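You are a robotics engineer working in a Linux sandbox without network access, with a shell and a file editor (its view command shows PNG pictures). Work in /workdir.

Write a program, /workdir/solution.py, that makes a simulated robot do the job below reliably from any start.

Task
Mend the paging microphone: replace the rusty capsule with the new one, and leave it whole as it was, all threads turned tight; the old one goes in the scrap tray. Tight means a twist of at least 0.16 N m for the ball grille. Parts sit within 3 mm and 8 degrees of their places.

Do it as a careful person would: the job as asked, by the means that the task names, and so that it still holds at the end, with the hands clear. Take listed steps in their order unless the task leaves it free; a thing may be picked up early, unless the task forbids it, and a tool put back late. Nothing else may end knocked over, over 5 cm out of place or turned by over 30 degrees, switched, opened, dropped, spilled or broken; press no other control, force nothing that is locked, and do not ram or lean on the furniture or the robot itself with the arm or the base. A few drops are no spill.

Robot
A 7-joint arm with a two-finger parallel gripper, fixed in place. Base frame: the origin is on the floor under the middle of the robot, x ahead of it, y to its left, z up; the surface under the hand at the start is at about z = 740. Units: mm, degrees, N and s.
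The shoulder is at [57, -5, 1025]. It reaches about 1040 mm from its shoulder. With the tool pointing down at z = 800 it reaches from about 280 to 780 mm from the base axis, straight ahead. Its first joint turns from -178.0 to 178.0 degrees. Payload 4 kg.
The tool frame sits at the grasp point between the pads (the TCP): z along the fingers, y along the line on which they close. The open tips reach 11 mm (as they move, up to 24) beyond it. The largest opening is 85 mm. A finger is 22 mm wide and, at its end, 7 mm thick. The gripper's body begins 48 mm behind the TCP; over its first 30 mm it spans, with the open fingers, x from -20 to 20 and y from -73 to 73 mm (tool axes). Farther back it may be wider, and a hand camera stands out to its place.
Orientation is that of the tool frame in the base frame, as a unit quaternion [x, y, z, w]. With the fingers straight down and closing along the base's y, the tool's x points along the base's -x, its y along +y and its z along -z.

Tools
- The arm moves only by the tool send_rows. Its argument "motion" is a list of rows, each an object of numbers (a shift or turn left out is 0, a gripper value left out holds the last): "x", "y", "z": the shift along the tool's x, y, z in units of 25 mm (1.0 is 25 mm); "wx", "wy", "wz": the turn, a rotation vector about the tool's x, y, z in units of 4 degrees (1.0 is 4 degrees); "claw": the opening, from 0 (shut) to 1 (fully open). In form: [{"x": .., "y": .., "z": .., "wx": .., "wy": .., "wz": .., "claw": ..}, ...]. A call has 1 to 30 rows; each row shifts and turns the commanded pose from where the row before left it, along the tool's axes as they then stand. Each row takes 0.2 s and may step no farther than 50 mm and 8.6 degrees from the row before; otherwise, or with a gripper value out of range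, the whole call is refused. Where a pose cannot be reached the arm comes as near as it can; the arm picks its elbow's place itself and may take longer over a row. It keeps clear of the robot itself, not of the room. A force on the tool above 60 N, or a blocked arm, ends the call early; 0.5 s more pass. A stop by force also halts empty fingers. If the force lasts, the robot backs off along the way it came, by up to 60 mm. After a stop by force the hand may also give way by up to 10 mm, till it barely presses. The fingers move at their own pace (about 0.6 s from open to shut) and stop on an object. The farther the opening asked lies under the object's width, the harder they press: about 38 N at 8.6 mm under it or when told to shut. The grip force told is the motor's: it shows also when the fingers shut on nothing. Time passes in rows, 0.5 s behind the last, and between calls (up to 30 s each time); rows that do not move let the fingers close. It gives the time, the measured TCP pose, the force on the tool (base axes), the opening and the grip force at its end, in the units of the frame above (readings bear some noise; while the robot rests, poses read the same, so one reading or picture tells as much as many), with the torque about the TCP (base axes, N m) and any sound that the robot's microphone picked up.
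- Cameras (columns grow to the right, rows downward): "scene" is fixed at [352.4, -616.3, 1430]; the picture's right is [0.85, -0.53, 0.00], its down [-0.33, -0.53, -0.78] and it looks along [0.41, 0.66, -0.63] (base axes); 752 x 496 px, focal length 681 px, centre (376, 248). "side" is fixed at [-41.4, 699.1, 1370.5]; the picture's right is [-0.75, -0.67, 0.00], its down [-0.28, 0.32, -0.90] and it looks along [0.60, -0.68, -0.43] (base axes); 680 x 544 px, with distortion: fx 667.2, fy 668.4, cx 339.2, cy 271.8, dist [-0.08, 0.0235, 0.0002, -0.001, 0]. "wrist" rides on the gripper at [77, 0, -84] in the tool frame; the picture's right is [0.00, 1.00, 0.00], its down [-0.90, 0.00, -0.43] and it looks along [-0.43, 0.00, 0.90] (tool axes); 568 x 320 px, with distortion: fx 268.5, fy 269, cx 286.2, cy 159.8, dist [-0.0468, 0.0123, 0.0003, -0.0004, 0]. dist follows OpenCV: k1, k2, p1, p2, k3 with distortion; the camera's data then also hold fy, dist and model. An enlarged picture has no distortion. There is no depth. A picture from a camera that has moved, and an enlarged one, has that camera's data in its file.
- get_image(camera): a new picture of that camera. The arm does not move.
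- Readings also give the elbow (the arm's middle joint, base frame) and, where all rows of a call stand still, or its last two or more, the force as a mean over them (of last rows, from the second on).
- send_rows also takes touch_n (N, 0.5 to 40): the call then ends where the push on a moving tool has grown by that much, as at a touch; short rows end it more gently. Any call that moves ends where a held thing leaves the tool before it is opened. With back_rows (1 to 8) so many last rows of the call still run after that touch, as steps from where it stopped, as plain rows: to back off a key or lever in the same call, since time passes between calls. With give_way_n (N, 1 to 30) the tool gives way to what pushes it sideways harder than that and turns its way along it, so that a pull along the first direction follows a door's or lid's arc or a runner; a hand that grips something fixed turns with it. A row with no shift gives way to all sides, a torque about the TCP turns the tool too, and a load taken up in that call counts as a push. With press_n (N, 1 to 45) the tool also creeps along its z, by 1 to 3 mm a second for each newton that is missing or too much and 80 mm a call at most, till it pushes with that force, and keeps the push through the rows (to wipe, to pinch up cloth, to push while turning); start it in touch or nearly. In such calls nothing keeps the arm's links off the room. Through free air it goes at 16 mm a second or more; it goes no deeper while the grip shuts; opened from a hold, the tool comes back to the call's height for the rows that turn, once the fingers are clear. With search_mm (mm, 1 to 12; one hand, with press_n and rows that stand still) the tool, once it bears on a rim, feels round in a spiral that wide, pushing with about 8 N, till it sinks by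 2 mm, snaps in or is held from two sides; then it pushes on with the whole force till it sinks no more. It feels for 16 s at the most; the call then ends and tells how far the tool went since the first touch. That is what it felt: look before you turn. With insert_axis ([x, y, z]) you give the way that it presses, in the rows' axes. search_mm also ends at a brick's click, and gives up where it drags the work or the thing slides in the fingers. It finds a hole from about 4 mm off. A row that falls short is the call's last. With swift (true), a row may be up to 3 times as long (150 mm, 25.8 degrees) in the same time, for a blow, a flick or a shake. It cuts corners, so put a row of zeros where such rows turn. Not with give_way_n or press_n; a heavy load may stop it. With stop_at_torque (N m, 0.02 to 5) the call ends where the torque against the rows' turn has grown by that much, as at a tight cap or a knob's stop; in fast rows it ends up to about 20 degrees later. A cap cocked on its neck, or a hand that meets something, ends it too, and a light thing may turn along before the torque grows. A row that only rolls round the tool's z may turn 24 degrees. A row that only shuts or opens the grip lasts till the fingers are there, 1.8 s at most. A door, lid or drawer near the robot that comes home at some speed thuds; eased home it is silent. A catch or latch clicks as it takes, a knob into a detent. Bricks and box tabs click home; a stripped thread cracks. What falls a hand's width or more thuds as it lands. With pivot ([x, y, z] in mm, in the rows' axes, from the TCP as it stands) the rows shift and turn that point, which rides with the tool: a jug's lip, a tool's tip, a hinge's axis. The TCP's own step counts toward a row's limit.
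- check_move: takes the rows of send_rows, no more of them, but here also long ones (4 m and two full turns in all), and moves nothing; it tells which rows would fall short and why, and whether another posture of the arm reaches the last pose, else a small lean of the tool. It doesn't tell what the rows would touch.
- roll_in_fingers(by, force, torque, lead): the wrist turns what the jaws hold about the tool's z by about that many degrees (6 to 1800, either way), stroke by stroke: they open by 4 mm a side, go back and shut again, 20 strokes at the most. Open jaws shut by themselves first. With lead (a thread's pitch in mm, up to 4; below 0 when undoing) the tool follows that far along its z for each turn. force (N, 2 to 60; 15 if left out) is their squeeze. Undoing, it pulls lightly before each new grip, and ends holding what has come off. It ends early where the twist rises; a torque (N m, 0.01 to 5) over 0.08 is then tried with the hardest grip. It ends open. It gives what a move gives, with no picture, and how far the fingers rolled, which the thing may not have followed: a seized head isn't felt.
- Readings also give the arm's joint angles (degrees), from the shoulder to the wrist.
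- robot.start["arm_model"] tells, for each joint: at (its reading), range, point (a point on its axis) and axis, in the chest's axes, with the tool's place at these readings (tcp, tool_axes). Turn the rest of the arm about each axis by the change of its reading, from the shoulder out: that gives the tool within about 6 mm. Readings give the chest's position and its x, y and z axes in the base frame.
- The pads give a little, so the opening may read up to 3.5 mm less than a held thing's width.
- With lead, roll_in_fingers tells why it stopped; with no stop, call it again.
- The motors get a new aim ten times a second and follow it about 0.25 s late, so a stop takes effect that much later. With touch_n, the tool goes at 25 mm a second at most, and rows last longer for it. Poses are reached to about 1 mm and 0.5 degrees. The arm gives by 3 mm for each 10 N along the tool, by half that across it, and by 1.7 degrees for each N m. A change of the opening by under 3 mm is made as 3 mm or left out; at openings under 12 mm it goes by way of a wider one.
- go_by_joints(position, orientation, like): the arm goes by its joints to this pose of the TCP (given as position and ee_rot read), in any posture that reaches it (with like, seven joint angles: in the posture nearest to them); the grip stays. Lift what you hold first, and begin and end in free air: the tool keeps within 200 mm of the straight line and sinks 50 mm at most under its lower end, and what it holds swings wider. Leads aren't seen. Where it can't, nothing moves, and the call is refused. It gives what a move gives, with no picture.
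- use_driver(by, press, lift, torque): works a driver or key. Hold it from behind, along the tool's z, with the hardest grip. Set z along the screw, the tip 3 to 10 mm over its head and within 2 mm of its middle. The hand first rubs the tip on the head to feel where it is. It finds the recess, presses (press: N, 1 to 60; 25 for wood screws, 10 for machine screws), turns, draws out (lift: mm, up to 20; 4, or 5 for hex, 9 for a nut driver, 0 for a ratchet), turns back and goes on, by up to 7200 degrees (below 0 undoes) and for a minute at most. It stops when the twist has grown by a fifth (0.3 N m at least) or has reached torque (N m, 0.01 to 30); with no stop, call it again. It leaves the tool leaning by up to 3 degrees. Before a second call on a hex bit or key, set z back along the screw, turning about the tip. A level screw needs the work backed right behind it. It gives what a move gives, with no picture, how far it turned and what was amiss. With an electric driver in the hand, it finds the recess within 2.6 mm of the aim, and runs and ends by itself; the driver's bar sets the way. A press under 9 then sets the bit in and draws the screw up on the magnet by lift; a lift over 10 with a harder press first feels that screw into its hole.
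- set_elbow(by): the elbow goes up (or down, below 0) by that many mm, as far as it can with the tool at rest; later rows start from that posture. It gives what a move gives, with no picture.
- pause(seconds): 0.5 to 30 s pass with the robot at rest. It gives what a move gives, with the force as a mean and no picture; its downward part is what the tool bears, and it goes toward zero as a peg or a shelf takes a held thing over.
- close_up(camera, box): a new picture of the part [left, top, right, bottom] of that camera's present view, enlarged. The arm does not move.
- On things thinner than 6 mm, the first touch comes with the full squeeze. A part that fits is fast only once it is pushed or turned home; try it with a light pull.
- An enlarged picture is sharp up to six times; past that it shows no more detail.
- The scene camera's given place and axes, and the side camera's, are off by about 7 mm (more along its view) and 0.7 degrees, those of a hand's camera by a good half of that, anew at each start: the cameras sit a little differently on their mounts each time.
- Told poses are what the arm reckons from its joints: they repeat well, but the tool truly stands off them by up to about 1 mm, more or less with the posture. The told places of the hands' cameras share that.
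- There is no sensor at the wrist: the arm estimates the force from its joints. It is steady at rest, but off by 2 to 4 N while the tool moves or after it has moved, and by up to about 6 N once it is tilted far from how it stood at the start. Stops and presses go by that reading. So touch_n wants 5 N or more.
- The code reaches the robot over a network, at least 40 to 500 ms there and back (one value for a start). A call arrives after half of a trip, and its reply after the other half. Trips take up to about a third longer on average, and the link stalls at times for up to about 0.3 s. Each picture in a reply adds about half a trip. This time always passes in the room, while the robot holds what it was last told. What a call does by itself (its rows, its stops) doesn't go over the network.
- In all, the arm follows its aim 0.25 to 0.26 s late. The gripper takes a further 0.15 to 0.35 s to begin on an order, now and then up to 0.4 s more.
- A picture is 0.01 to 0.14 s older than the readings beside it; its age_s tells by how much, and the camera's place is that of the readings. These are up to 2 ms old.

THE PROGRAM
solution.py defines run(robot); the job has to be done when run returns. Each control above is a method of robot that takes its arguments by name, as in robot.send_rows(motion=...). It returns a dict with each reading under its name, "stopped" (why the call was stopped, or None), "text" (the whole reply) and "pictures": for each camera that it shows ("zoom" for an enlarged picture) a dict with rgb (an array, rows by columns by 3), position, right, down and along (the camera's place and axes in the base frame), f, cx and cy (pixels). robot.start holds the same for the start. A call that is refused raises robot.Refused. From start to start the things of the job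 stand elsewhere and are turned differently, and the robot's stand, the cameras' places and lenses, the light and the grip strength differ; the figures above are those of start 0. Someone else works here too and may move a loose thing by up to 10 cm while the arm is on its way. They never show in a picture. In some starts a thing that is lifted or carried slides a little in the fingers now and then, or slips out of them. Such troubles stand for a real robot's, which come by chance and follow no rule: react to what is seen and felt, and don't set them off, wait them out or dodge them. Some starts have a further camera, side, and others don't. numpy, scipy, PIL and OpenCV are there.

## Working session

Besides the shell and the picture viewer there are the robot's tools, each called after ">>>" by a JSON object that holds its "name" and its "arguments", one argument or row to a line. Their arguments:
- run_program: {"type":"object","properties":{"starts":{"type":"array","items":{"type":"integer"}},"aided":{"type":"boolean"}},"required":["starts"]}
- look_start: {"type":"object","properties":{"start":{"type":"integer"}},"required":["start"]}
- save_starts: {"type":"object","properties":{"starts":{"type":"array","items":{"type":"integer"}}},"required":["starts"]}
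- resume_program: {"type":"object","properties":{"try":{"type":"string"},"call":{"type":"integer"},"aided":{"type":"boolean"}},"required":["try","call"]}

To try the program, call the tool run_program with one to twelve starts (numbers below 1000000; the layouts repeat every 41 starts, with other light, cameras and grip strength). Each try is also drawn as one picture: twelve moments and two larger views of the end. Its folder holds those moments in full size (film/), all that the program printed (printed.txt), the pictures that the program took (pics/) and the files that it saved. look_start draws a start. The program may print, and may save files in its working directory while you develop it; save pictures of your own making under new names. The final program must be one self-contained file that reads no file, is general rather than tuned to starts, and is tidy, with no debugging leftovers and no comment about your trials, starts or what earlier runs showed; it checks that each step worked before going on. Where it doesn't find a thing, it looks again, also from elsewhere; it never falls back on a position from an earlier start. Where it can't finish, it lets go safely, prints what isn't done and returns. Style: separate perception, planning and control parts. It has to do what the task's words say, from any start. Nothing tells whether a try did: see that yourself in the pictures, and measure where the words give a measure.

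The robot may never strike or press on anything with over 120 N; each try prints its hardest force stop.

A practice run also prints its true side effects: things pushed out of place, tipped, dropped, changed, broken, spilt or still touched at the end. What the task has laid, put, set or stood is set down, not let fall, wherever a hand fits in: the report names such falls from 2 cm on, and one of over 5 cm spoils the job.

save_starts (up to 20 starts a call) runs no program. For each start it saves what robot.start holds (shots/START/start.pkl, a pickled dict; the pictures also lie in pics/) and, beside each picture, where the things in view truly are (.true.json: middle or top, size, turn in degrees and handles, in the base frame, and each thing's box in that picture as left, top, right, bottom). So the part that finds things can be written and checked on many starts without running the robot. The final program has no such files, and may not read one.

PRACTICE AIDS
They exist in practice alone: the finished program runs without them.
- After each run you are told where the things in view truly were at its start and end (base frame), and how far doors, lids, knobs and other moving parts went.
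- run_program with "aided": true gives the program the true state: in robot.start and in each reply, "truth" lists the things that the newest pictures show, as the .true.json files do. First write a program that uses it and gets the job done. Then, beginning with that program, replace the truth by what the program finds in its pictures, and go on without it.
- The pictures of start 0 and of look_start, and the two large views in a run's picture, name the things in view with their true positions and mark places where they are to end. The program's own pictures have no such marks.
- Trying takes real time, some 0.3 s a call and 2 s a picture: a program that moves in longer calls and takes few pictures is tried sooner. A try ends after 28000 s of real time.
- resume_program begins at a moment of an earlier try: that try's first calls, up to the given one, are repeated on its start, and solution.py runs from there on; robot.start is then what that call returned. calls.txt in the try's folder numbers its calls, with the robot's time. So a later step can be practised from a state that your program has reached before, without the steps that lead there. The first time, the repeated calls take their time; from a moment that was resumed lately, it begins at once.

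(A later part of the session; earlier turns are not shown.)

```bash
cd /workdir; ls; ls dev dev/src; wc -l dev/src/*; cat dev/build.sh; cat dev/hook.py; cat dev/dv.py
```

```text
__pycache__
dev
pics
runs
shots
solution.py
start0
dev:
build.sh
dv.py
e1.py
e2.py
e3.py
e4.py
e5.py
e6.py
e7.py
e8.py
e9.py
hook.py
kin.py
lib0.py
lib1.py
m.png
m2.png
mm.py
mont.py
mounts.pkl
ov.py
p0.py
scene0.png
scene1.png
side0.png
side1.png
src
summ.py
t1.py
t2.py
t3.py
t4.py
t5.py
t6.py
t7.py
wrist0.png
wrist1.png

dev/src:
10_head.py
20_camera.py
25_fit.py
30_things.py
35_bench.py
40_paths.py
50_arm.py
  104 dev/src/10_head.py
  124 dev/src/20_camera.py
  148 dev/src/25_fit.py
  167 dev/src/30_things.py
   50 dev/src/35_bench.py
   50 dev/src/40_paths.py
   72 dev/src/50_arm.py
  715 total
#!/bin/bash
# build.sh [final | hook | experiment.py]
cd /workdir
case "$1" in
 final) cat dev/src/*.py > solution.py;;
 hook) cat dev/src/*.py dev/hook.py $(ls dev/hook2.py 2>/dev/null) > solution.py;;
 *) cat dev/src/*.py $1 dev/hook.py > solution.py;;
esac
python3 -m py_compile solution.py && wc -l solution.py


# ---- dev hook ----
import pickle as _pickle
_log=open('log.txt','w')
np.set_printoptions(precision=1,suppress=True,linewidth=200)
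def log(*a):
    _log.write(' '.join(map(str,a))+'\n'); _log.flush()
class _Proxy:
    def __init__(s,robot):
        s._r=robot; s.start=robot.start; s.Refused=robot.Refused; s.last=robot.start; s.truth={}; s.n=0; s.tag=''; s.np=0
    def __getattr__(s,name):
        fn=getattr(s._r,name)
        def call(**k):
            r=fn(**k); s.n+=1
            if 'position' in r: s.last=r
            if r.get('truth') and r.get('pictures'): s.truth={t['name']:t for t in r['truth'] if 'centre' in t}
            if name in('get_image','close_up'):
                pc=r['pictures']['zoom' if name=='close_up' else k['camera']]; f=f'p{s.n:03d}{s.tag}'; s.lastpic=f
                _pickle.dump(dict(pic=pc,last={a:b for a,b in s.last.items() if a not in('pictures','truth')},truth=r.get('truth')),open(f+'.pkl','wb'))
                log(f'  [{s.n}] pic',k['camera'],k.get('box',''))
            elif name=='check_move': log(f'  [{s.n}] check_move',r['text'].replace('\n',' | ')[:400])
            else:
                kk={a:(np.round(b,2).tolist() if not isinstance(b,bool) else b) for a,b in k.items() if a not in('motion','position','orientation','like')}
                m=k.get('motion',[]); d=f"n{len(m)}"+(f" claw{m[0]['claw']*85:.1f}" if m and 'claw' in m[0] else '')+(f" roll{sum(x['wz'] for x in m)*4:.0f}" if m and 'wz' in m[0] and 'x' not in m[0] else '')
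                extra=[l for l in r['text'].split('\n') if not l.startswith(('t:','position','ee_rot','force:','ft_torque','gripper_w','finger_f','joint ang','elbow','chest','joints allow','mean force','stopped'))]
                F=Frame(np.array(r['position']),Rotation.from_quat(r['ee_rot']).as_matrix()); tw,le=attitude(F)
                log(f'  [{s.n}]',name if name!='send_rows' else d,kk or '','t',r.get('t'),'p',r.get('position'),f'tw{tw:.0f} le{np.linalg.norm(le):.0f}','F',r.get('mean force',r.get('force')),'Tz',r['ft_torque'][2],'w',r.get('gripper_width'),r.get('finger_force'),'q',np.round(r.get('joint angles')).astype(int).tolist(),str(r.get('stopped') or '')[:75],*extra)
            return r
        return call
_run=run
def run(robot):
    global ROBOT
    ROBOT=_Proxy(robot); _run(ROBOT)
import glob,pickle,json,sys
_src=''.join(open(f).read() for f in sorted(glob.glob('/workdir/dev/src/*.py')))
exec(compile(_src,'solution','exec'),globals())
np.set_printoptions(precision=2,suppress=True,linewidth=200)
def load(f,m=np.zeros(6),hide=True):
    d=pickle.load(open(f,'rb')); L=d['last']; hand=Frame(np.array(L['position']),Rotation.from_quat(L['ee_rot']).as_matrix())
    wrist=np.linalg.norm(np.array(d['pic']['position'])-hand.origin)<130
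    v=View(d['pic'],m)
    if wrist and hide: v.hide_fingers(hand,L['gripper_width'])
    v.name=f; v.raw=d['pic']['rgb']; v.truth={t['name']:t for t in d['truth'] or [] if 'centre' in t}
    v.hand=hand; v.w=L['gripper_width']; return v
def draw(v,items=(),cue=None,txt=''):
    im=(255*(v.raw[:,:,::-1]/255)**0.7).astype(np.uint8).copy()
    if cue is not None: im=cv2.cvtColor(cv2.normalize(cue,None,0,255,cv2.NORM_MINMAX).astype(np.uint8),cv2.COLOR_GRAY2BGR)
    cv2.drawContours(im,cv2.findContours(1-v.open,cv2.RETR_LIST,cv2.CHAIN_APPROX_SIMPLE)[0],-1,(255,0,255),1)
    for shape,pose in items:
        F=pose if isinstance(pose,Frame) else pose.frame; P,N=shape.outline((v.origin-F.origin)@F.axes)
        for u in np.clip(v.project(F.points(P)),-1e4,1e4): cv2.circle(im,tuple((u*8).astype(int)),8,(0,255,255),-1,cv2.LINE_AA,3)
        for u in find_edges(v,shape,F,1.2).pixels: cv2.circle(im,tuple((u*8).astype(int)),8,(0,0,255),-1,cv2.LINE_AA,3)
    cv2.putText(im,txt,(4,18),0,0.6,(0,255,255),2)
    return im
def tile(ims,n,w,out='/workdir/dev/m.png'):
    h=int(w*ims[0].shape[0]/ims[0].shape[1]); ims=[cv2.resize(i,(w,h),interpolation=cv2.INTER_AREA) for i in ims]
    while len(ims)%n: ims.append(ims[0]*0)
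    cv2.imwrite(out,np.vstack([np.hstack(ims[i:i+n]) for i in range(0,len(ims),n)]))
def truth(s):
    T={}
    for f in glob.glob(f'/workdir/shots/{s}/pics/*.true.json'):
        for t in json.load(open(f))['things']:
            if 'centre' in t: T[t['name']]=t
    return T
```

```bash
cd /workdir; cat dev/src/10_head.py dev/src/20_camera.py dev/src/25_fit.py
```

```text
"""Mends the paging microphone: grille off, foam off, rusty capsule to the scrap tray,
new capsule in, foam on, grille screwed tight.

Lengths are in mm, angles in degrees, forces in N; places are in the base frame.
"""
import itertools
import re
from dataclasses import dataclass, field, replace
from typing import Callable

import cv2
import numpy as np
from scipy.spatial.transform import Rotation

UP = np.array([0.0, 0.0, 1.0])


def unit(v):
    v = np.asarray(v, float)
    return v / np.maximum(np.linalg.norm(v, axis=-1, keepdims=True), 1e-9)


def at_height(point, z):
    return np.array([point[0], point[1], z], float)


def level_distance(a, b):
    return float(np.hypot(a[0] - b[0], a[1] - b[1]))


def bearing(degrees):
    """The level unit vector at this angle from the base's x."""
    return np.array([np.cos(np.radians(degrees)), np.sin(np.radians(degrees)), 0.0])


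def heading_of(v):
    return float(np.degrees(np.arctan2(v[1], v[0])))


def angle_between(a, b):
    return float(np.degrees(np.arccos(np.clip(unit(a) @ unit(b), -1, 1))))


def wrapped(degrees):
    return (degrees + 180) % 360 - 180


def rotation(vector):
    """The matrix of a rotation vector in degrees."""
    return Rotation.from_rotvec(np.asarray(vector, float), degrees=True).as_matrix()


def rotation_vector(matrix):
    return Rotation.from_matrix(matrix).as_rotvec(degrees=True)


def swing(a, b):
    """The shortest rotation that takes direction a to direction b."""
    return rotation(unit(np.cross(a, b)) * angle_between(a, b))


def frame_about(axis):
    """Axes (as columns) whose third one is the given axis."""
    first = unit(np.cross(axis, [0.0, 1.0, 0.0] if abs(axis[2]) > 0.7 else UP))
    return np.column_stack([first, np.cross(axis, first), axis])


@dataclass(frozen=True)
class Pose:
    """Where a round part is: its middle, and its axis from its lower to its upper end."""
    centre: np.ndarray
    axis: np.ndarray = field(default_factory=UP.copy)

    @property
    def tilt(self):
        return angle_between(self.axis, UP)

    @property
    def frame(self):
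        return Frame(self.centre, frame_about(self.axis))


@dataclass(frozen=True)
class Frame:
    """A pose of the tool: the TCP, and the tool's axes as columns."""
    origin: np.ndarray
    axes: np.ndarray

    def shifted(self, by):
        return Frame(self.origin + by, self.axes)

    def at_height(self, z):
        return Frame(at_height(self.origin, z), self.axes)

    def points(self, local):
        return local @ self.axes.T + self.origin

    def to_base(self, pose):
        return Pose(self.points(pose.centre), self.axes @ pose.axis)

    def to_tool(self, pose):
        return Pose((pose.centre - self.origin) @ self.axes, pose.axis @ self.axes)


# ======================================================================================
# Perception: pictures
# ======================================================================================

def fingertip_reach(width):
    """How far the fingertips stand beyond the TCP at this opening."""
    return float(np.interp(width, [0, 20, 35, 50, 66, 85], [23.7, 23.5, 22.3, 20.2, 16.8, 11.0]))


def box_corners(xs, ys, zs):
    return np.array(list(itertools.product(xs, ys, zs)), float)


def sample(image, pixels):
    """Interpolated values of an image at a grid (rows, columns, 2) of pixel positions."""
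    pixels = pixels.astype(np.float32)
    return cv2.remap(image, pixels[..., 0], pixels[..., 1], cv2.INTER_LINEAR, borderMode=cv2.BORDER_REPLICATE)


def morph(image, operation, pixels, form=cv2.MORPH_ELLIPSE):
    size = 2 * max(1, round(pixels / 2)) + 1
    return cv2.morphologyEx(image, operation, cv2.getStructuringElement(form, (size, size)))


class View:
    """A picture and its camera. The mount (shift and turn in the camera's axes) corrects its told pose."""

    def __init__(self, picture, mount=np.zeros(6)):
        self.rgb = cv2.GaussianBlur(picture['rgb'].astype(np.float32), (0, 0), 0.9)
        self.size = np.array(self.rgb.shape[1::-1])
        self.told = Frame(np.array(picture['position'], float),
                          np.column_stack([picture['right'], picture['down'], picture['along']]))
        self.focal = np.array([picture['f'], picture.get('fy', picture['f'])])
        self.middle = np.array([picture['cx'], picture['cy']]) - 0.5
        self.distortion = picture.get('dist', (0.0, 0.0))
        self.remount(mount)
        self.open = np.ones(self.rgb.shape[:2], np.uint8)
        self._cues = {}

    def remount(self, mount):
        self.mount = mount
        self.origin = self.told.points(mount[:3])
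        self.axes = self.told.axes @ rotation(mount[3:])

    def hide_fingers(self, hand, width):
        tip = fingertip_reach(width)
        inner = width / 2 - 1
        for side in (-1, 1):
            pad = box_corners((-13, 13), side * np.array([inner, inner + 11]), (tip + 2, tip - 39))
            back = box_corners((-13, 13), side * np.array([inner, inner + 19]), (tip - 3, tip - 39))
            links = box_corners((-21, 21), side * np.array([inner, inner + 26]), (tip - 33, -60))
            knuckle = box_corners((-21, 21), side * np.array([inner, 75]), (-42, -60))
            for corners in (np.vstack([pad, back]), np.vstack([links, knuckle])):
                pixels = np.clip(self.project(hand.points(corners)), -1e4, 1e4)
                cv2.fillConvexPoly(self.open, cv2.convexHull(pixels.astype(np.int32)), 0)

    def project(self, points):
        local = (points - self.origin) @ self.axes
        flat = local[..., :2] / np.maximum(local[..., 2:], 1e-3)
        r2 = np.minimum((flat * flat).sum(-1, keepdims=True), 2.5)
        return flat * (1 + self.distortion[0] * r2 + self.distortion[1] * r2 * r2) * self.focal + self.middle

    def point_at(self, pixel, z):
        """Where the ray through a pixel meets this height; far away if it does not."""
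        flat = warped = (np.asarray(pixel) - self.middle) / self.focal
        for _ in range(5):
            r2 = flat @ flat
            flat = warped / (1 + self.distortion[0] * r2 + self.distortion[1] * r2 * r2)
        ray = self.axes @ np.append(flat, 1)
        return at_height(self.origin + ray * (z - self.origin[2]) / min(ray[2], -1e-3), z)

    def shows(self, pixels):
        """Which of these pixel positions lie in the picture and clear of the fingers."""
        inside = ((pixels > 2) & (pixels < self.size - 3)).all(-1)
        index = np.clip(pixels, 0, self.size - 1).astype(int)
        return inside & (self.open[index[..., 1], index[..., 0]] > 0)

    def magnification(self, point):
        """Pixels for each mm at this point."""
        return self.focal[0] / np.linalg.norm(point - self.origin)

    def cue(self, measure, point):
        """A measure of colour or texture over the picture, for things about as far as the point."""
        if measure not in self._cues:
            self._cues[measure] = measure(self.rgb, self.magnification(point)).astype(np.float32)
        return self._cues[measure]


def darkness(rgb, _):
    grey = rgb[..., 1:].mean(-1)
    return -grey / (np.percentile(grey, 75) + 10)


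def dullness(rgb, _):
    return -np.log(rgb.max(-1) + 12)


def whiteness(rgb, _):
    return np.log(rgb.min(-1) + 12)


def blueness(rgb, _):
    r, g, b = np.moveaxis(rgb, -1, 0)
    return (b - (r + g) / 2) / (b + (r + g) / 2 + 16)


def yellowness(rgb, _):
    r, g, b = np.moveaxis(rgb, -1, 0)
    return (np.minimum(r, 1.3 * g) - b) / (r + b + 16)


def redness(rgb, _):
    r, g, b = np.moveaxis(rgb, -1, 0)
    return (r - np.maximum(g, b)) / (r + np.maximum(g, b) + 16)


def speckle(rgb, magnification):
    """High on the wire mesh of the grille, low on plain faces and on single edges."""
    grey = np.log(rgb.mean(-1) + 12)
    grain = max(4 * magnification, 5)
    rough = morph(grey, cv2.MORPH_CLOSE, grain) - morph(grey, cv2.MORPH_OPEN, grain)
    return np.minimum(morph(morph(rough, cv2.MORPH_CLOSE, 0.75 * grain), cv2.MORPH_OPEN, 1.5 * grain), 0.3)


# ======================================================================================
# Perception: fitting outlines
# ======================================================================================

def circle(radius, z, angles=np.linspace(0, 2 * np.pi, 72, endpoint=False)):
    return np.column_stack([radius * np.cos(angles), radius * np.sin(angles), np.full(len(angles), float(z))])


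def revolved(*profile):
    """Points on a surface of revolution, given as (radius, height) pairs."""
    return np.vstack([circle(radius, z) for radius, z in profile])


@dataclass(frozen=True, eq=False)
class Solid:
    """The hull of some points, which a cue sets off from its surroundings by at least the contrast."""
    surface: np.ndarray
    measure: Callable
    contrast: float

    def outline(self, eye):
        """Points of the outline seen from the eye, and their outward normals; all in the solid's own axes."""
        surface = self.surface
        seen = (surface - eye) @ frame_about(unit(-eye))
        hull = cv2.convexHull((seen[:, :2] / seen[:, 2:]).astype(np.float32), returnPoints=False).ravel()
        loop = np.append(hull, hull[0])
        run = np.append(0, np.cumsum(np.linalg.norm(np.diff(seen[loop, :2] / seen[loop, 2:], axis=0), axis=1)))
        even = np.linspace(0, run[-1], 100, endpoint=False)
        points = np.column_stack([np.interp(even, run, surface[loop, i]) for i in range(3)])
        normals = unit(np.cross(np.roll(points, -1, 0) - np.roll(points, 1, 0), points - eye))
        outward = np.sign(((points - surface.mean(0)) * normals).sum(1))
        return points, normals * outward[:, None]


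@dataclass(frozen=True)
class Band:
    """A coloured band round a cylinder."""
    radius: float
    low: float
    high: float
    measure: Callable
    contrast: float

    def outline(self, eye):
        facing = np.arctan2(eye[1], eye[0])
        half = np.arccos(min(0.99, self.radius / max(np.hypot(eye[0], eye[1]), 1e-3)))
        angles = facing + np.linspace(-0.8, 0.8, 30) * half
        points, normals = [], []
        for z, sign in ((self.low, -1), (self.high, 1)):
            points.append(circle(self.radius, z, angles))
            across = unit(np.cross(circle(1, 0, angles + np.pi / 2), points[-1] - eye))
            normals.append(across * np.sign(across[:, 2:]) * sign)
            normals.append(circle(1, 0, np.full(15, facing + sign * half)))
            points.append(normals[-1] * self.radius + np.outer(np.linspace(self.low + 1, self.high - 1, 15), UP))
        return np.vstack(points), np.vstack(normals)


@dataclass(frozen=True)
class Edges:
    """The edges found in one view near a shape's outline."""
    view: View
    points: np.ndarray
    pixels: np.ndarray
    normals: np.ndarray
    scale: float
    expected: int

    def misses(self, points):
        """How far (mm) these points lie outside the edges."""
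        return ((self.view.project(points) - self.pixels) * self.normals).sum(1)


def find_edges(view, shape, frame, reach):
    """Looks up to `reach` mm to both sides of the outline for the strongest fall of the shape's cue."""
    points, normals = shape.outline((view.origin - frame.origin) @ frame.axes)
    points, normals = frame.points(points), normals @ frame.axes.T
    pixels = view.project(points)
    outward = view.project(points + 0.1 * normals) - pixels
    scale = np.maximum(np.linalg.norm(outward, axis=1) / 0.1, 1e-3)
    outward = unit(outward)
    span, window = max(3, int(reach * np.median(scale))), max(2, round(0.4 * np.median(scale)))
    steps = np.arange(-span - window, span + window + 1)
    profiles = sample(view.cue(shape.measure, frame.origin), pixels[:, None] + outward[:, None] * steps[:, None])
    kernel = np.concatenate([np.ones(window), [0], -np.ones(window)])[None] / window
    fall = cv2.filter2D(profiles, -1, kernel)[:, window:-window]
    best = np.clip(fall.argmax(1), 1, 2 * span - 1)
    before, peak, after = (fall[np.arange(len(best)), best + k] for k in (-1, 0, 1))
    offset = best - span + np.clip(0.5 * (before - after) / np.minimum(before - 2 * peak + after, -1e-9), -1, 1)
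    found = pixels + outward * offset[:, None]
    visible = view.shows(pixels)
    good = visible & view.shows(found) & (peak > shape.contrast)
    return Edges(view, points[good], found[good], (outward / scale[:, None])[good],
                 float(np.median(scale)), int(visible.sum()))


def support(edges):
    """The share of the visible outline that lies on edges."""
    met = sum(int((np.abs(e.misses(e.points)) < 0.4 + 0.5 / e.scale).sum()) for e in edges)
    return met / max(sum(e.expected for e in edges), 25 * len(edges))


def support_at(views, shape, pose):
    return support([find_edges(view, shape, pose.frame, 1.5) for view in views])


@dataclass(frozen=True)
class Fit:
    pose: Pose
    support: float
    mount: np.ndarray


def fit(views, shape, start, shift, turn=0.0, axes=np.eye(3), reach=5.0, remount=0.0):
    """Fits the pose of a shape to its edges in the views.

    `shift` and `turn` tell how far the pose may be from the start, along and about the given axes;
    `remount` tells the same for the camera's mount.
    """
    slack = np.concatenate([np.broadcast_to(shift, 3), np.broadcast_to(turn, 3), np.broadcast_to(remount, 6)])
    free = np.flatnonzero(slack)
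    mount = views[0].mount
    state = np.zeros(12)

    def apply(change):
        if np.any(remount):
            for view in views:
                view.remount(mount + change[6:])
        return Pose(start.centre + axes @ change[:3], rotation(axes @ change[3:6]) @ start.axis)

    def misses(change):
        moved = apply(change)
        spin = swing(pose.axis, moved.axis)
        return np.concatenate([e.misses((e.points - pose.centre) @ spin.T + moved.centre) for e in edges])

    for span in np.geomspace(reach, 1.2, 5):
        pose = apply(state)
        edges = [find_edges(view, shape, pose.frame, span) for view in views]
        slopes = np.column_stack([(misses(state + 0.05 * np.eye(12)[i]) - misses(state)) / 0.05
                                  for i in free])
        for tolerance in np.geomspace(span, span / 4, 4):
            miss = misses(state)
            weights = 1 / (1 + (miss / tolerance) ** 2) ** 2
            stiffness = slopes.T @ (slopes * weights[:, None]) + np.diag(slack[free] ** -2.0)
            state[free] -= np.linalg.solve(stiffness, slopes.T @ (weights * miss) + state[free] / slack[free] ** 2)
    pose = apply(state)
    return Fit(pose, support_at(views, shape, pose), mount + state[6:])
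```

```bash
cd /workdir; cat dev/src/30_things.py dev/src/35_bench.py dev/src/40_paths.py dev/src/50_arm.py
```

```text
# ======================================================================================
# Perception: the things of the job
# ======================================================================================

TABLE_TOP = 740.0
BOARD_TOP = TABLE_TOP + 9
TRAY_FLOOR = BOARD_TOP + 4
NECK_TOP = BOARD_TOP + 97


@dataclass(frozen=True, eq=False)
class Part:
    """A round part of the microphone. Heights along its axis are counted from its middle."""
    name: str
    shape: object               # what is fitted to the pictures
    lower_end: object           # what tells its lower end from its upper one
    stands_out: float           # by how much its cue exceeds that of its surroundings
    radius: float
    half_length: float
    holdable: tuple             # the stretch of its axis that the pads may hold
    grip_height: float          # the TCP's height when it is held from above
    squeeze: float              # the opening to ask for when it is held
    seat: float                 # the height of its middle on the microphone, in the base frame

    def seated(self, microphone):
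        return Pose(at_height(microphone, self.seat))

    def rest_height(self, axis):
        """The height of its middle over a level surface when it stands or lies with this axis."""
        return self.half_length if abs(axis[2]) > 0.9 else self.radius


BALL = [(24.8 * np.cos(a), 24.8 * np.sin(a)) for a in np.radians(np.arange(-48, 90, 8))]
GRILLE = Part('ball grille', Solid(revolved(*BALL, (25.7, -1.5), (25.7, 1.5)), speckle, 0.06), None, 0.1,
              radius=26, half_length=25, holdable=(-2, 2), grip_height=4, squeeze=0, seat=BOARD_TOP + 115)
FOAM = Part('foam liner', Solid(revolved((13.5, -14.5), (13.5, 11.3), (11.4, 14.5)), yellowness, 0.06),
            Solid(revolved((10.3, -14.5), (10.3, -14.4)), dullness, 0.08), 0.15,
            radius=13.5, half_length=14.5, holdable=(-13, 11), grip_height=14.5, squeeze=24.5, seat=BOARD_TOP + 111.5)
NEW_CAPSULE = Part('new capsule', Band(9.9, -4.6, 9.2, blueness, 0.025),
                   Solid(revolved((4.8, -15.5), (5.5, -14.7), (5.5, -10)), dullness, 0.2), 0.07,
                   radius=10, half_length=15.5, holdable=(-9, 14), grip_height=20, squeeze=0, seat=BOARD_TOP + 106.5)
RUSTY_CAPSULE = replace(NEW_CAPSULE, name='rusty capsule', lower_end=None, stands_out=0.25,
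                        shape=Solid(revolved((5.5, -15.5), (10, -9.5), (10, 14.5), (9, 15.5)), dullness, 0.12))
BASE = Solid(revolved((59.95, 6.4), (59.95, 14.7)), darkness, 0.06)


@dataclass(frozen=True, eq=False)
class Prism:
    """An upright block on the table; its footprint is a rounded rectangle, or only the wall round one."""
    centre: np.ndarray
    top: float
    rounding: float
    half_length: float = 0.0
    half_width: float = 0.0
    heading: float = 0.0
    wall: float = 0.0

    def margin(self, points):
        """The level distance from the footprint, negative inside it."""
        offset = points[..., :2] - self.centre[:2]
        along = np.abs(offset @ bearing(self.heading)[:2]) - self.half_length
        across = np.abs(offset @ bearing(self.heading + 90)[:2]) - self.half_width
        outside = np.hypot(np.maximum(along, 0), np.maximum(across, 0))
        return outside + np.minimum(np.maximum(along, across), 0) - self.rounding

    def distance(self, points):
        margin, over = self.margin(points), points[..., 2] - self.top
        if self.wall:
            margin = np.abs(margin + self.wall / 2) - self.wall / 2
        return np.hypot(np.maximum(margin, 0), np.maximum(over, 0)) + np.minimum(np.maximum(margin, over), 0)


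@dataclass(frozen=True)
class Fixture:
    """A thing on the bench that is only looked at: its form, and the cue that shows it."""
    name: str
    form: Prism
    depth: float
    measure: Callable
    contrast: float


BOARD = Fixture('board', Prism(np.zeros(3), BOARD_TOP, 1, 239, 119), 0.5, blueness, 0.02)
TRAY = Fixture('scrap tray', Prism(np.zeros(3), BOARD_TOP + 22, 8, 47, 34.5, wall=4), 20, redness, 0.08)
HOLDER = Fixture('capsule holder', Prism(np.zeros(3), BOARD_TOP + 11, 22), 0.5, whiteness, 0.1)
FOOT = Fixture('microphone', Prism(np.zeros(3), BOARD_TOP + 14, 60), 8, darkness, 0.06)


def match(views, fixture, middle, extent):
    """The place and heading, up to `extent` from the middle, where a fixture's footprint stands out most."""
    form = fixture.form
    size = np.hypot(form.half_length, form.half_width) + form.rounding
    cell = float(np.clip(size / 20, 2, 6))

    def grid(half):
        ticks = np.arange(-int(half / cell), int(half / cell) + 1) * cell
        return np.stack([*np.meshgrid(ticks, ticks, indexing='ij'), np.zeros((len(ticks),) * 2)], -1)

    points = grid(extent + size) + at_height(middle, form.top)
    layer = np.zeros(points.shape[:2], np.float32)
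    for view in views:
        pixels = view.project(points)
        cue, seen = sample(view.cue(fixture.measure, middle), pixels), view.shows(pixels)
        if seen.any():
            layer += seen * np.clip(cue - np.median(cue[seen]), -4 * fixture.contrast, 4 * fixture.contrast)
    allowed = np.abs(points - middle)[..., :2].max(-1) <= extent
    best = (-np.inf, form)
    for heading in range(0, 180, 4) if form.half_length else [0]:
        margin = replace(form, heading=heading).margin(grid(size + 5 * cell))
        inside, outside = (margin < 0) & (margin > -5 * cell), (margin >= 0) & (margin < 5 * cell)
        kernel = (inside / inside.sum() - outside / outside.sum()).astype(np.float32)
        score = np.where(allowed, cv2.filter2D(layer, -1, kernel, borderType=cv2.BORDER_CONSTANT), -np.inf)
        peak = np.unravel_index(score.argmax(), score.shape)
        if score[peak] > best[0]:
            best = (score[peak], replace(form, centre=points[peak], heading=heading))
    return best[1]


def measure_fixture(views, fixture, middle, extent, least=0.5):
    """A fixture's footprint fitted to the views, or None if its outline isn't there."""
    rough = match(views, fixture, middle, extent)
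    corners = box_corners((-rough.half_width, rough.half_width), (0, fixture.depth),
                          (-rough.half_length, rough.half_length))
    surface = (corners[:, None] + circle(rough.rounding, 0)[::3, [0, 2, 1]]).reshape(-1, 3)
    found = fit(views, Solid(surface, fixture.measure, fixture.contrast), Pose(rough.centre, bearing(rough.heading)),
                shift=(8, 8, 0), turn=(0, 0, 4 if rough.half_length else 0), reach=10)
    if found.support < least:
        return None
    return replace(rough, centre=found.pose.centre, heading=heading_of(found.pose.axis))


def blobs(view, part, near):
    """Pixels at the middle of patches that may be this part, the likeliest first."""
    scale = view.magnification(near)
    cue = view.cue(part.shape.measure, near)
    relief = morph(cue, cv2.MORPH_TOPHAT, 2.8 * part.half_length * scale, cv2.MORPH_RECT)
    mask = morph(((relief > part.stands_out) * view.open).astype(np.uint8), cv2.MORPH_OPEN, 0.25 * part.radius * scale)
    count, labels, stats, middles = cv2.connectedComponentsWithStats(mask)
    usual = np.pi * (part.radius * scale) ** 2
    found = []
    for i in range(1, count):
        share = stats[i, cv2.CC_STAT_AREA] / usual
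        if 0.08 < share < 3.5:
            found.append((float(relief[labels == i].mean()) * min(share, 0.7), middles[i]))
    return [pixel for _, pixel in sorted(found, key=lambda item: -item[0])]


def pose_on_bench(views, part, pixel, floor):
    """The pose of a part that stands or lies at this pixel of the first view, or None if it isn't there."""
    def start(axis):
        pose = Pose(views[0].point_at(pixel, floor + part.rest_height(axis)), axis)
        outline, _ = part.shape.outline((views[0].origin - pose.centre) @ pose.frame.axes)
        middle = pose.frame.points(outline).mean(0)
        return Pose(pose.centre + views[0].point_at(pixel, middle[2]) - middle, axis)

    def merit(found):
        end = support_at(views, part.lower_end, found.pose) if part.lower_end else 0
        return found.support + 0.5 * end + 0.1 * (found.pose.tilt < 1)

    fits = [fit(views, part.shape, start(UP), shift=6, reach=7)]
    if part is not GRILLE:
        fits.append(fit(views, part.shape, start(-UP), shift=6, reach=7))
        fits += [fit(views, part.shape, start(bearing(h)), shift=6, turn=25, reach=7) for h in range(0, 360, 30)]
    best = max(fits, key=merit)
    return best.pose if best.support > 0.5 else None


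@dataclass
class Bench:
    """What has been seen of the bench."""
    board: Prism
    microphone: np.ndarray
    tray: Prism = None
    holder: Prism = None
    stack: list = field(default_factory=list)       # the parts on the microphone, from below
    loose: dict = field(default_factory=dict)       # the last seen poses of the parts that are not

    @property
    def away(self):
        """The level direction across the board that leads away from the robot."""
        across = bearing(self.board.heading + 90)
        return across * np.sign(across @ self.board.centre)

    def place(self, back, left):
        """A point on the table, measured from the middle of the board."""
        return at_height(self.board.centre + back * self.away + left * np.cross(UP, self.away), TABLE_TOP)

    def floor(self, point):
        if self.in_tray(point):
            return TRAY_FLOOR
        return BOARD_TOP if self.board.margin(point) < 0 else TABLE_TOP

    def in_tray(self, point):
        return self.tray is not None and self.tray.margin(point) < -self.tray.wall

    def in_work_area(self, point):
        """Whether a point is on or round the board, and short of whatever stands behind it."""
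        offset = point - self.board.centre
        back, aside = offset @ self.away, abs(offset @ np.cross(UP, self.away))
        return -420 < back < 140 and aside < (350 if back > -40 else 520)

    def surfaces(self):
        """What things rest on."""
        found = [Prism(self.board.centre, TABLE_TOP, 5000), self.board]
        return found + ([replace(self.tray, top=TRAY_FLOOR, wall=0)] if self.tray else [])

    def obstacles(self, without=None):
        microphone = [(60, BOARD_TOP + 15), (52, BOARD_TOP + 19), (40, BOARD_TOP + 23), (19, NECK_TOP - 7), (13.5, NECK_TOP)]
        microphone += [(part.radius, part.seat + part.half_length) for part in self.stack if part is not without]
        found = [Prism(self.microphone, top, radius) for radius, top in microphone]
        found += [Prism(pose.centre, pose.centre[2] + part.rest_height(pose.axis), part.radius,
                        part.half_length * np.hypot(*pose.axis[:2]) / 2, heading=heading_of(pose.axis))
                  for part, pose in self.loose.items() if part is not without]
        behind = replace(self.board, centre=self.place(345, 0), top=1010, half_length=700, half_width=200)
        return found + [behind] + [prism for prism in (self.tray, self.holder) if prism]


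# ======================================================================================
# Planning: paths
# ======================================================================================

SHOULDER = np.array([60.0, 0.0, 1025.0])


def azimuth(point):
    return heading_of(point - SHOULDER)


def tool_axes(heading, lean=np.zeros(3)):
    """The tool pointing down with its camera toward the heading, then turned by the level rotation vector `lean`."""
    return rotation(lean) @ np.column_stack([bearing(heading), bearing(heading - 90), -UP])


def attitude(frame):
    """The inverse of tool_axes: the camera's heading from the arm's own, and the lean."""
    lean = swing(-UP, frame.axes[:, 2])
    return wrapped(heading_of(lean.T @ frame.axes[:, 0]) - azimuth(frame.origin)), rotation_vector(lean)


def above(point, z, twist=0.0):
    """The tool pointing down over a point, its camera `twist` degrees from facing away from the robot."""
    return Frame(at_height(point, z), tool_axes(azimuth(point) + twist))


def turn_between(a, b):
    return float(np.linalg.norm(rotation_vector(a.axes.T @ b.axes)))


def straight_path(start, goal, step, turn):
    """Frames along the straight line, on which the camera never swings past the side that faces the robot."""
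    (twist0, lean0), (twist1, lean1) = attitude(start), attitude(goal)
    heading0, heading1 = twist0 + azimuth(start.origin), twist1 + azimuth(goal.origin)
    sweep = np.hypot(heading1 - heading0, np.linalg.norm(lean1 - lean0))
    count = max(1, int(np.ceil(max(np.linalg.norm(goal.origin - start.origin) / step, sweep / turn))))
    return [Frame(start.origin + share * (goal.origin - start.origin),
                  tool_axes(heading0 + share * (heading1 - heading0), lean0 + share * (lean1 - lean0)))
            for share in np.arange(1, count + 1) / count]


def rows_through(frames):
    rows = []
    for a, b in zip(frames, frames[1:]):
        values = [*((b.origin - a.origin) @ a.axes / 25), *(rotation_vector(a.axes.T @ b.axes) / 4)]
        rows.append(dict(zip(('x', 'y', 'z', 'wx', 'wy', 'wz'), map(float, values))))
    return rows


# ======================================================================================
# Control: the arm
# ======================================================================================

class Arm:
    """Moves the tool and keeps the latest reading and the sounds that were heard."""
    ROW_SHIFT, ROW_TURN, ROW_ROLL = 25.0, 7.5, 23.0

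    def __init__(self, robot):
        self.robot = robot
        self.reading = robot.start
        self.sounds = []

    @property
    def frame(self):
        return Frame(np.array(self.reading['position'], float), Rotation.from_quat(self.reading['ee_rot']).as_matrix())

    @property
    def width(self):
        return self.reading['gripper_width']

    @property
    def twist(self):
        """The torque about the vertical that the work puts on the tool."""
        return self.reading['ft_torque'][2]

    def _take(self, reply):
        self.reading = reply
        for line in reply['text'].splitlines():
            if line.startswith('heard'):
                self.sounds += re.findall(r'snap|pop|thud|crack', line)
        return reply['stopped']

    def send(self, rows, **options):
        """Runs the rows and tells why they were stopped, if they were."""
        for first in range(0, len(rows), 30):
            stopped = self._take(self.robot.send_rows(motion=rows[first:first + 30], **options))
            if stopped:
                return stopped
        return None

    def follow(self, frames, **options):
        return self.send(rows_through([self.frame] + frames), **options)

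    def move(self, goal, step=ROW_SHIFT, **options):
        return self.follow(straight_path(self.frame, goal, step, self.ROW_TURN), **options)

    def shift(self, by, step=ROW_SHIFT, **options):
        return self.move(self.frame.shifted(by), step, **options)

    def settle(self, goal, within=0.5):
        """Takes out what is left of the way to a goal in free air."""
        for _ in range(3):
            if np.linalg.norm(goal.origin - self.frame.origin) < within and turn_between(self.frame, goal) < 0.7:
                break
            self.move(goal)

    def roll(self, degrees, step=ROW_ROLL, sink=0.0, **options):
        count = int(np.ceil(abs(degrees) / step))
        return self.send([{'wz': degrees / count / 4, 'z': sink / count / 25}] * count, **options)

    def grip(self, opening):
        return self.send([{'claw': opening / 85}])

    def rest(self, rows=3, **options):
        return self.send([{}] * rows, **options)

    def go_by_joints(self, goal, like):
        return self._take(self.robot.go_by_joints(
            position=goal.origin.tolist(), orientation=Rotation.from_matrix(goal.axes).as_quat().tolist(), like=like))
```

```bash
cd /workdir; cat dev/e9.py; cat dev/t7.py
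```

```text
def run(robot):
    a=Arm(robot); T={t['name']:np.array(t['centre']) for t in robot.start['truth'] if 'centre' in t}
    m=at_height(T['ball grille'],0); az=azimuth(m)
    c0=robot.start['pictures']['wrist']; H=a.frame
    cam=Frame((c0['position']-H.origin)@H.axes, H.axes.T@np.column_stack([c0['right'],c0['down'],c0['along']]))
    def look(tag,P=None,half=40,wide=True):
        robot.tag=tag
        if wide: robot.get_image(camera='wrist')
        if P is not None:
            q=(a.frame.to_tool(Pose(P)).centre-cam.origin)@cam.axes; u=c0['cx']+c0['f']*q[0]/q[2]; v=c0['cy']+c0['f']*q[1]/q[2]; h=half*c0['f']/q[2]
            robot.tag=tag+'z'; robot.close_up(camera='wrist',box=[int(max(0,u-h)),int(max(0,v-h)),int(min(568,u+h)),int(min(320,v+h))])
    def go(g):
        a.move(g); e=a.frame.origin-g.origin; a.settle(g); log('settle',e,a.frame.origin-g.origin)
    def tr(n): return np.array(robot.truth[n]['centre'])
    a.go_by_joints(Frame(m+[-60,0,1040],tool_axes(az,20*bearing(az-90))),[az,30,0,70,0,80,0]); look('survey')
    for tw in (0,-120,120): go(above(m,935,tw)); look('cal',m+[0,0,770],62)
    go(above(m,905,-150)); a.shift(-37*UP,step=12); log('after descent',a.frame.origin-m)
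    for k in range(7):
        a.grip(0); a.roll(-300,sink=-0.8)
        if not a.shift(7*UP,step=2,touch_n=6): break
        a.grip(66); a.roll(300); a.settle(above(m,868+0.8*(k+1),-150))
    a.shift(55*UP,step=8,give_way_n=2)
    def park(p,z,op):
        a.move(above(p,a.frame.origin[2])); a.move(above(p,z+12)); a.shift(-25*UP,step=4,touch_n=5); a.grip(op); a.shift(60*UP)
    G=m+[-150,70,764]; F=m+[-150,-50,754]
    park(G,769,85)
    for z,tw in ((830,0),(830,-120),(880,120)): go(above(G,z,tw)); look('gpark',G,40)
    a.move(above(G,925))
    for z,tw in ((1000,120),(925,120),(890,120),(890,0),(925,0),(1000,0),(1000,-120),(925,-120),(890,-120)):
        go(above(m,z,tw)); look('foam',m+[0,0,860],25)
    go(above(m,915)); a.grip(45); a.shift(-40*UP,step=12); log('after descent',a.frame.origin-m); a.grip(24); a.shift(45*UP,step=8); look('fhand',a.frame.origin-15*UP,28,False)
    park(F,769,60)
    for z,tw in ((815,0),(815,-120),(860,120)): go(above(F,z,tw)); look('fpark',F,25)
    a.move(above(F,925)); go(above(m,915)); look('rusty',m+[0,0,855],28); a.shift(-41*UP,step=12); a.grip(0); a.shift(35*UP,step=8)
    park(m+[5,170,0],787,40); a.move(above(m+[5,170,0],925)); look('tray'); a.grip(85)
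    go(above(m,900)); look('socket',m+[0,0,846],28)
    c=tr('new capsule') if 'new capsule' in robot.truth else T['new capsule']
    a.move(above(c,920)); look('capw'); c=tr('new capsule')
    for z,tw in ((880,0),(880,-100),(880,100),(830,100),(830,0)):
        go(above(c,z,tw)); look('cap',c,28,z==880)
    g=Frame(c+[0,0,100],tool_axes(az,45*bearing(az)))
    r=robot.check_move(motion=rows_through([a.frame]+straight_path(a.frame,g,60,15))); log(r.keys(),{k:v for k,v in r.items() if k!='pictures'})
    r=robot.check_move(motion=rows_through([a.frame]+straight_path(a.frame,g.shifted([250,0,0]),60,15))); log(r.keys(),{k:v for k,v in r.items() if k!='pictures'})
exec(open('/workdir/dev/dv.py').read())
import time
for s in range(40):
    d=pickle.load(open(f'shots/{s}/start.pkl','rb')); T=truth(s); g=np.array(T['ball grille']['centre']); out=[]
    for cams in (('scene',),('scene','side')):
        vs=[View(d['pictures'][c]) for c in cams]; t=time.time()
        b=match(vs,BOARD,np.array([600,0,749.]),450); m=match(vs,FOOT,b.centre,200)
        out+=[np.round(b.centre-g-[45,0,0])[:2],b.heading,np.round(m.centre-g)[:2]]
    c=np.array(T['new capsule']['centre']); bl=[]
    for v in vs:
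        P=[v.point_at(p,762) for p in blobs(v,NEW_CAPSULE,b.centre)]; P=[p for p in P if Bench(b,g).in_work_area(p)]
        bl.append([round(level_distance(p,c)) for p in P])
    print(s,*out,bl,round(time.time()-t,1))
```

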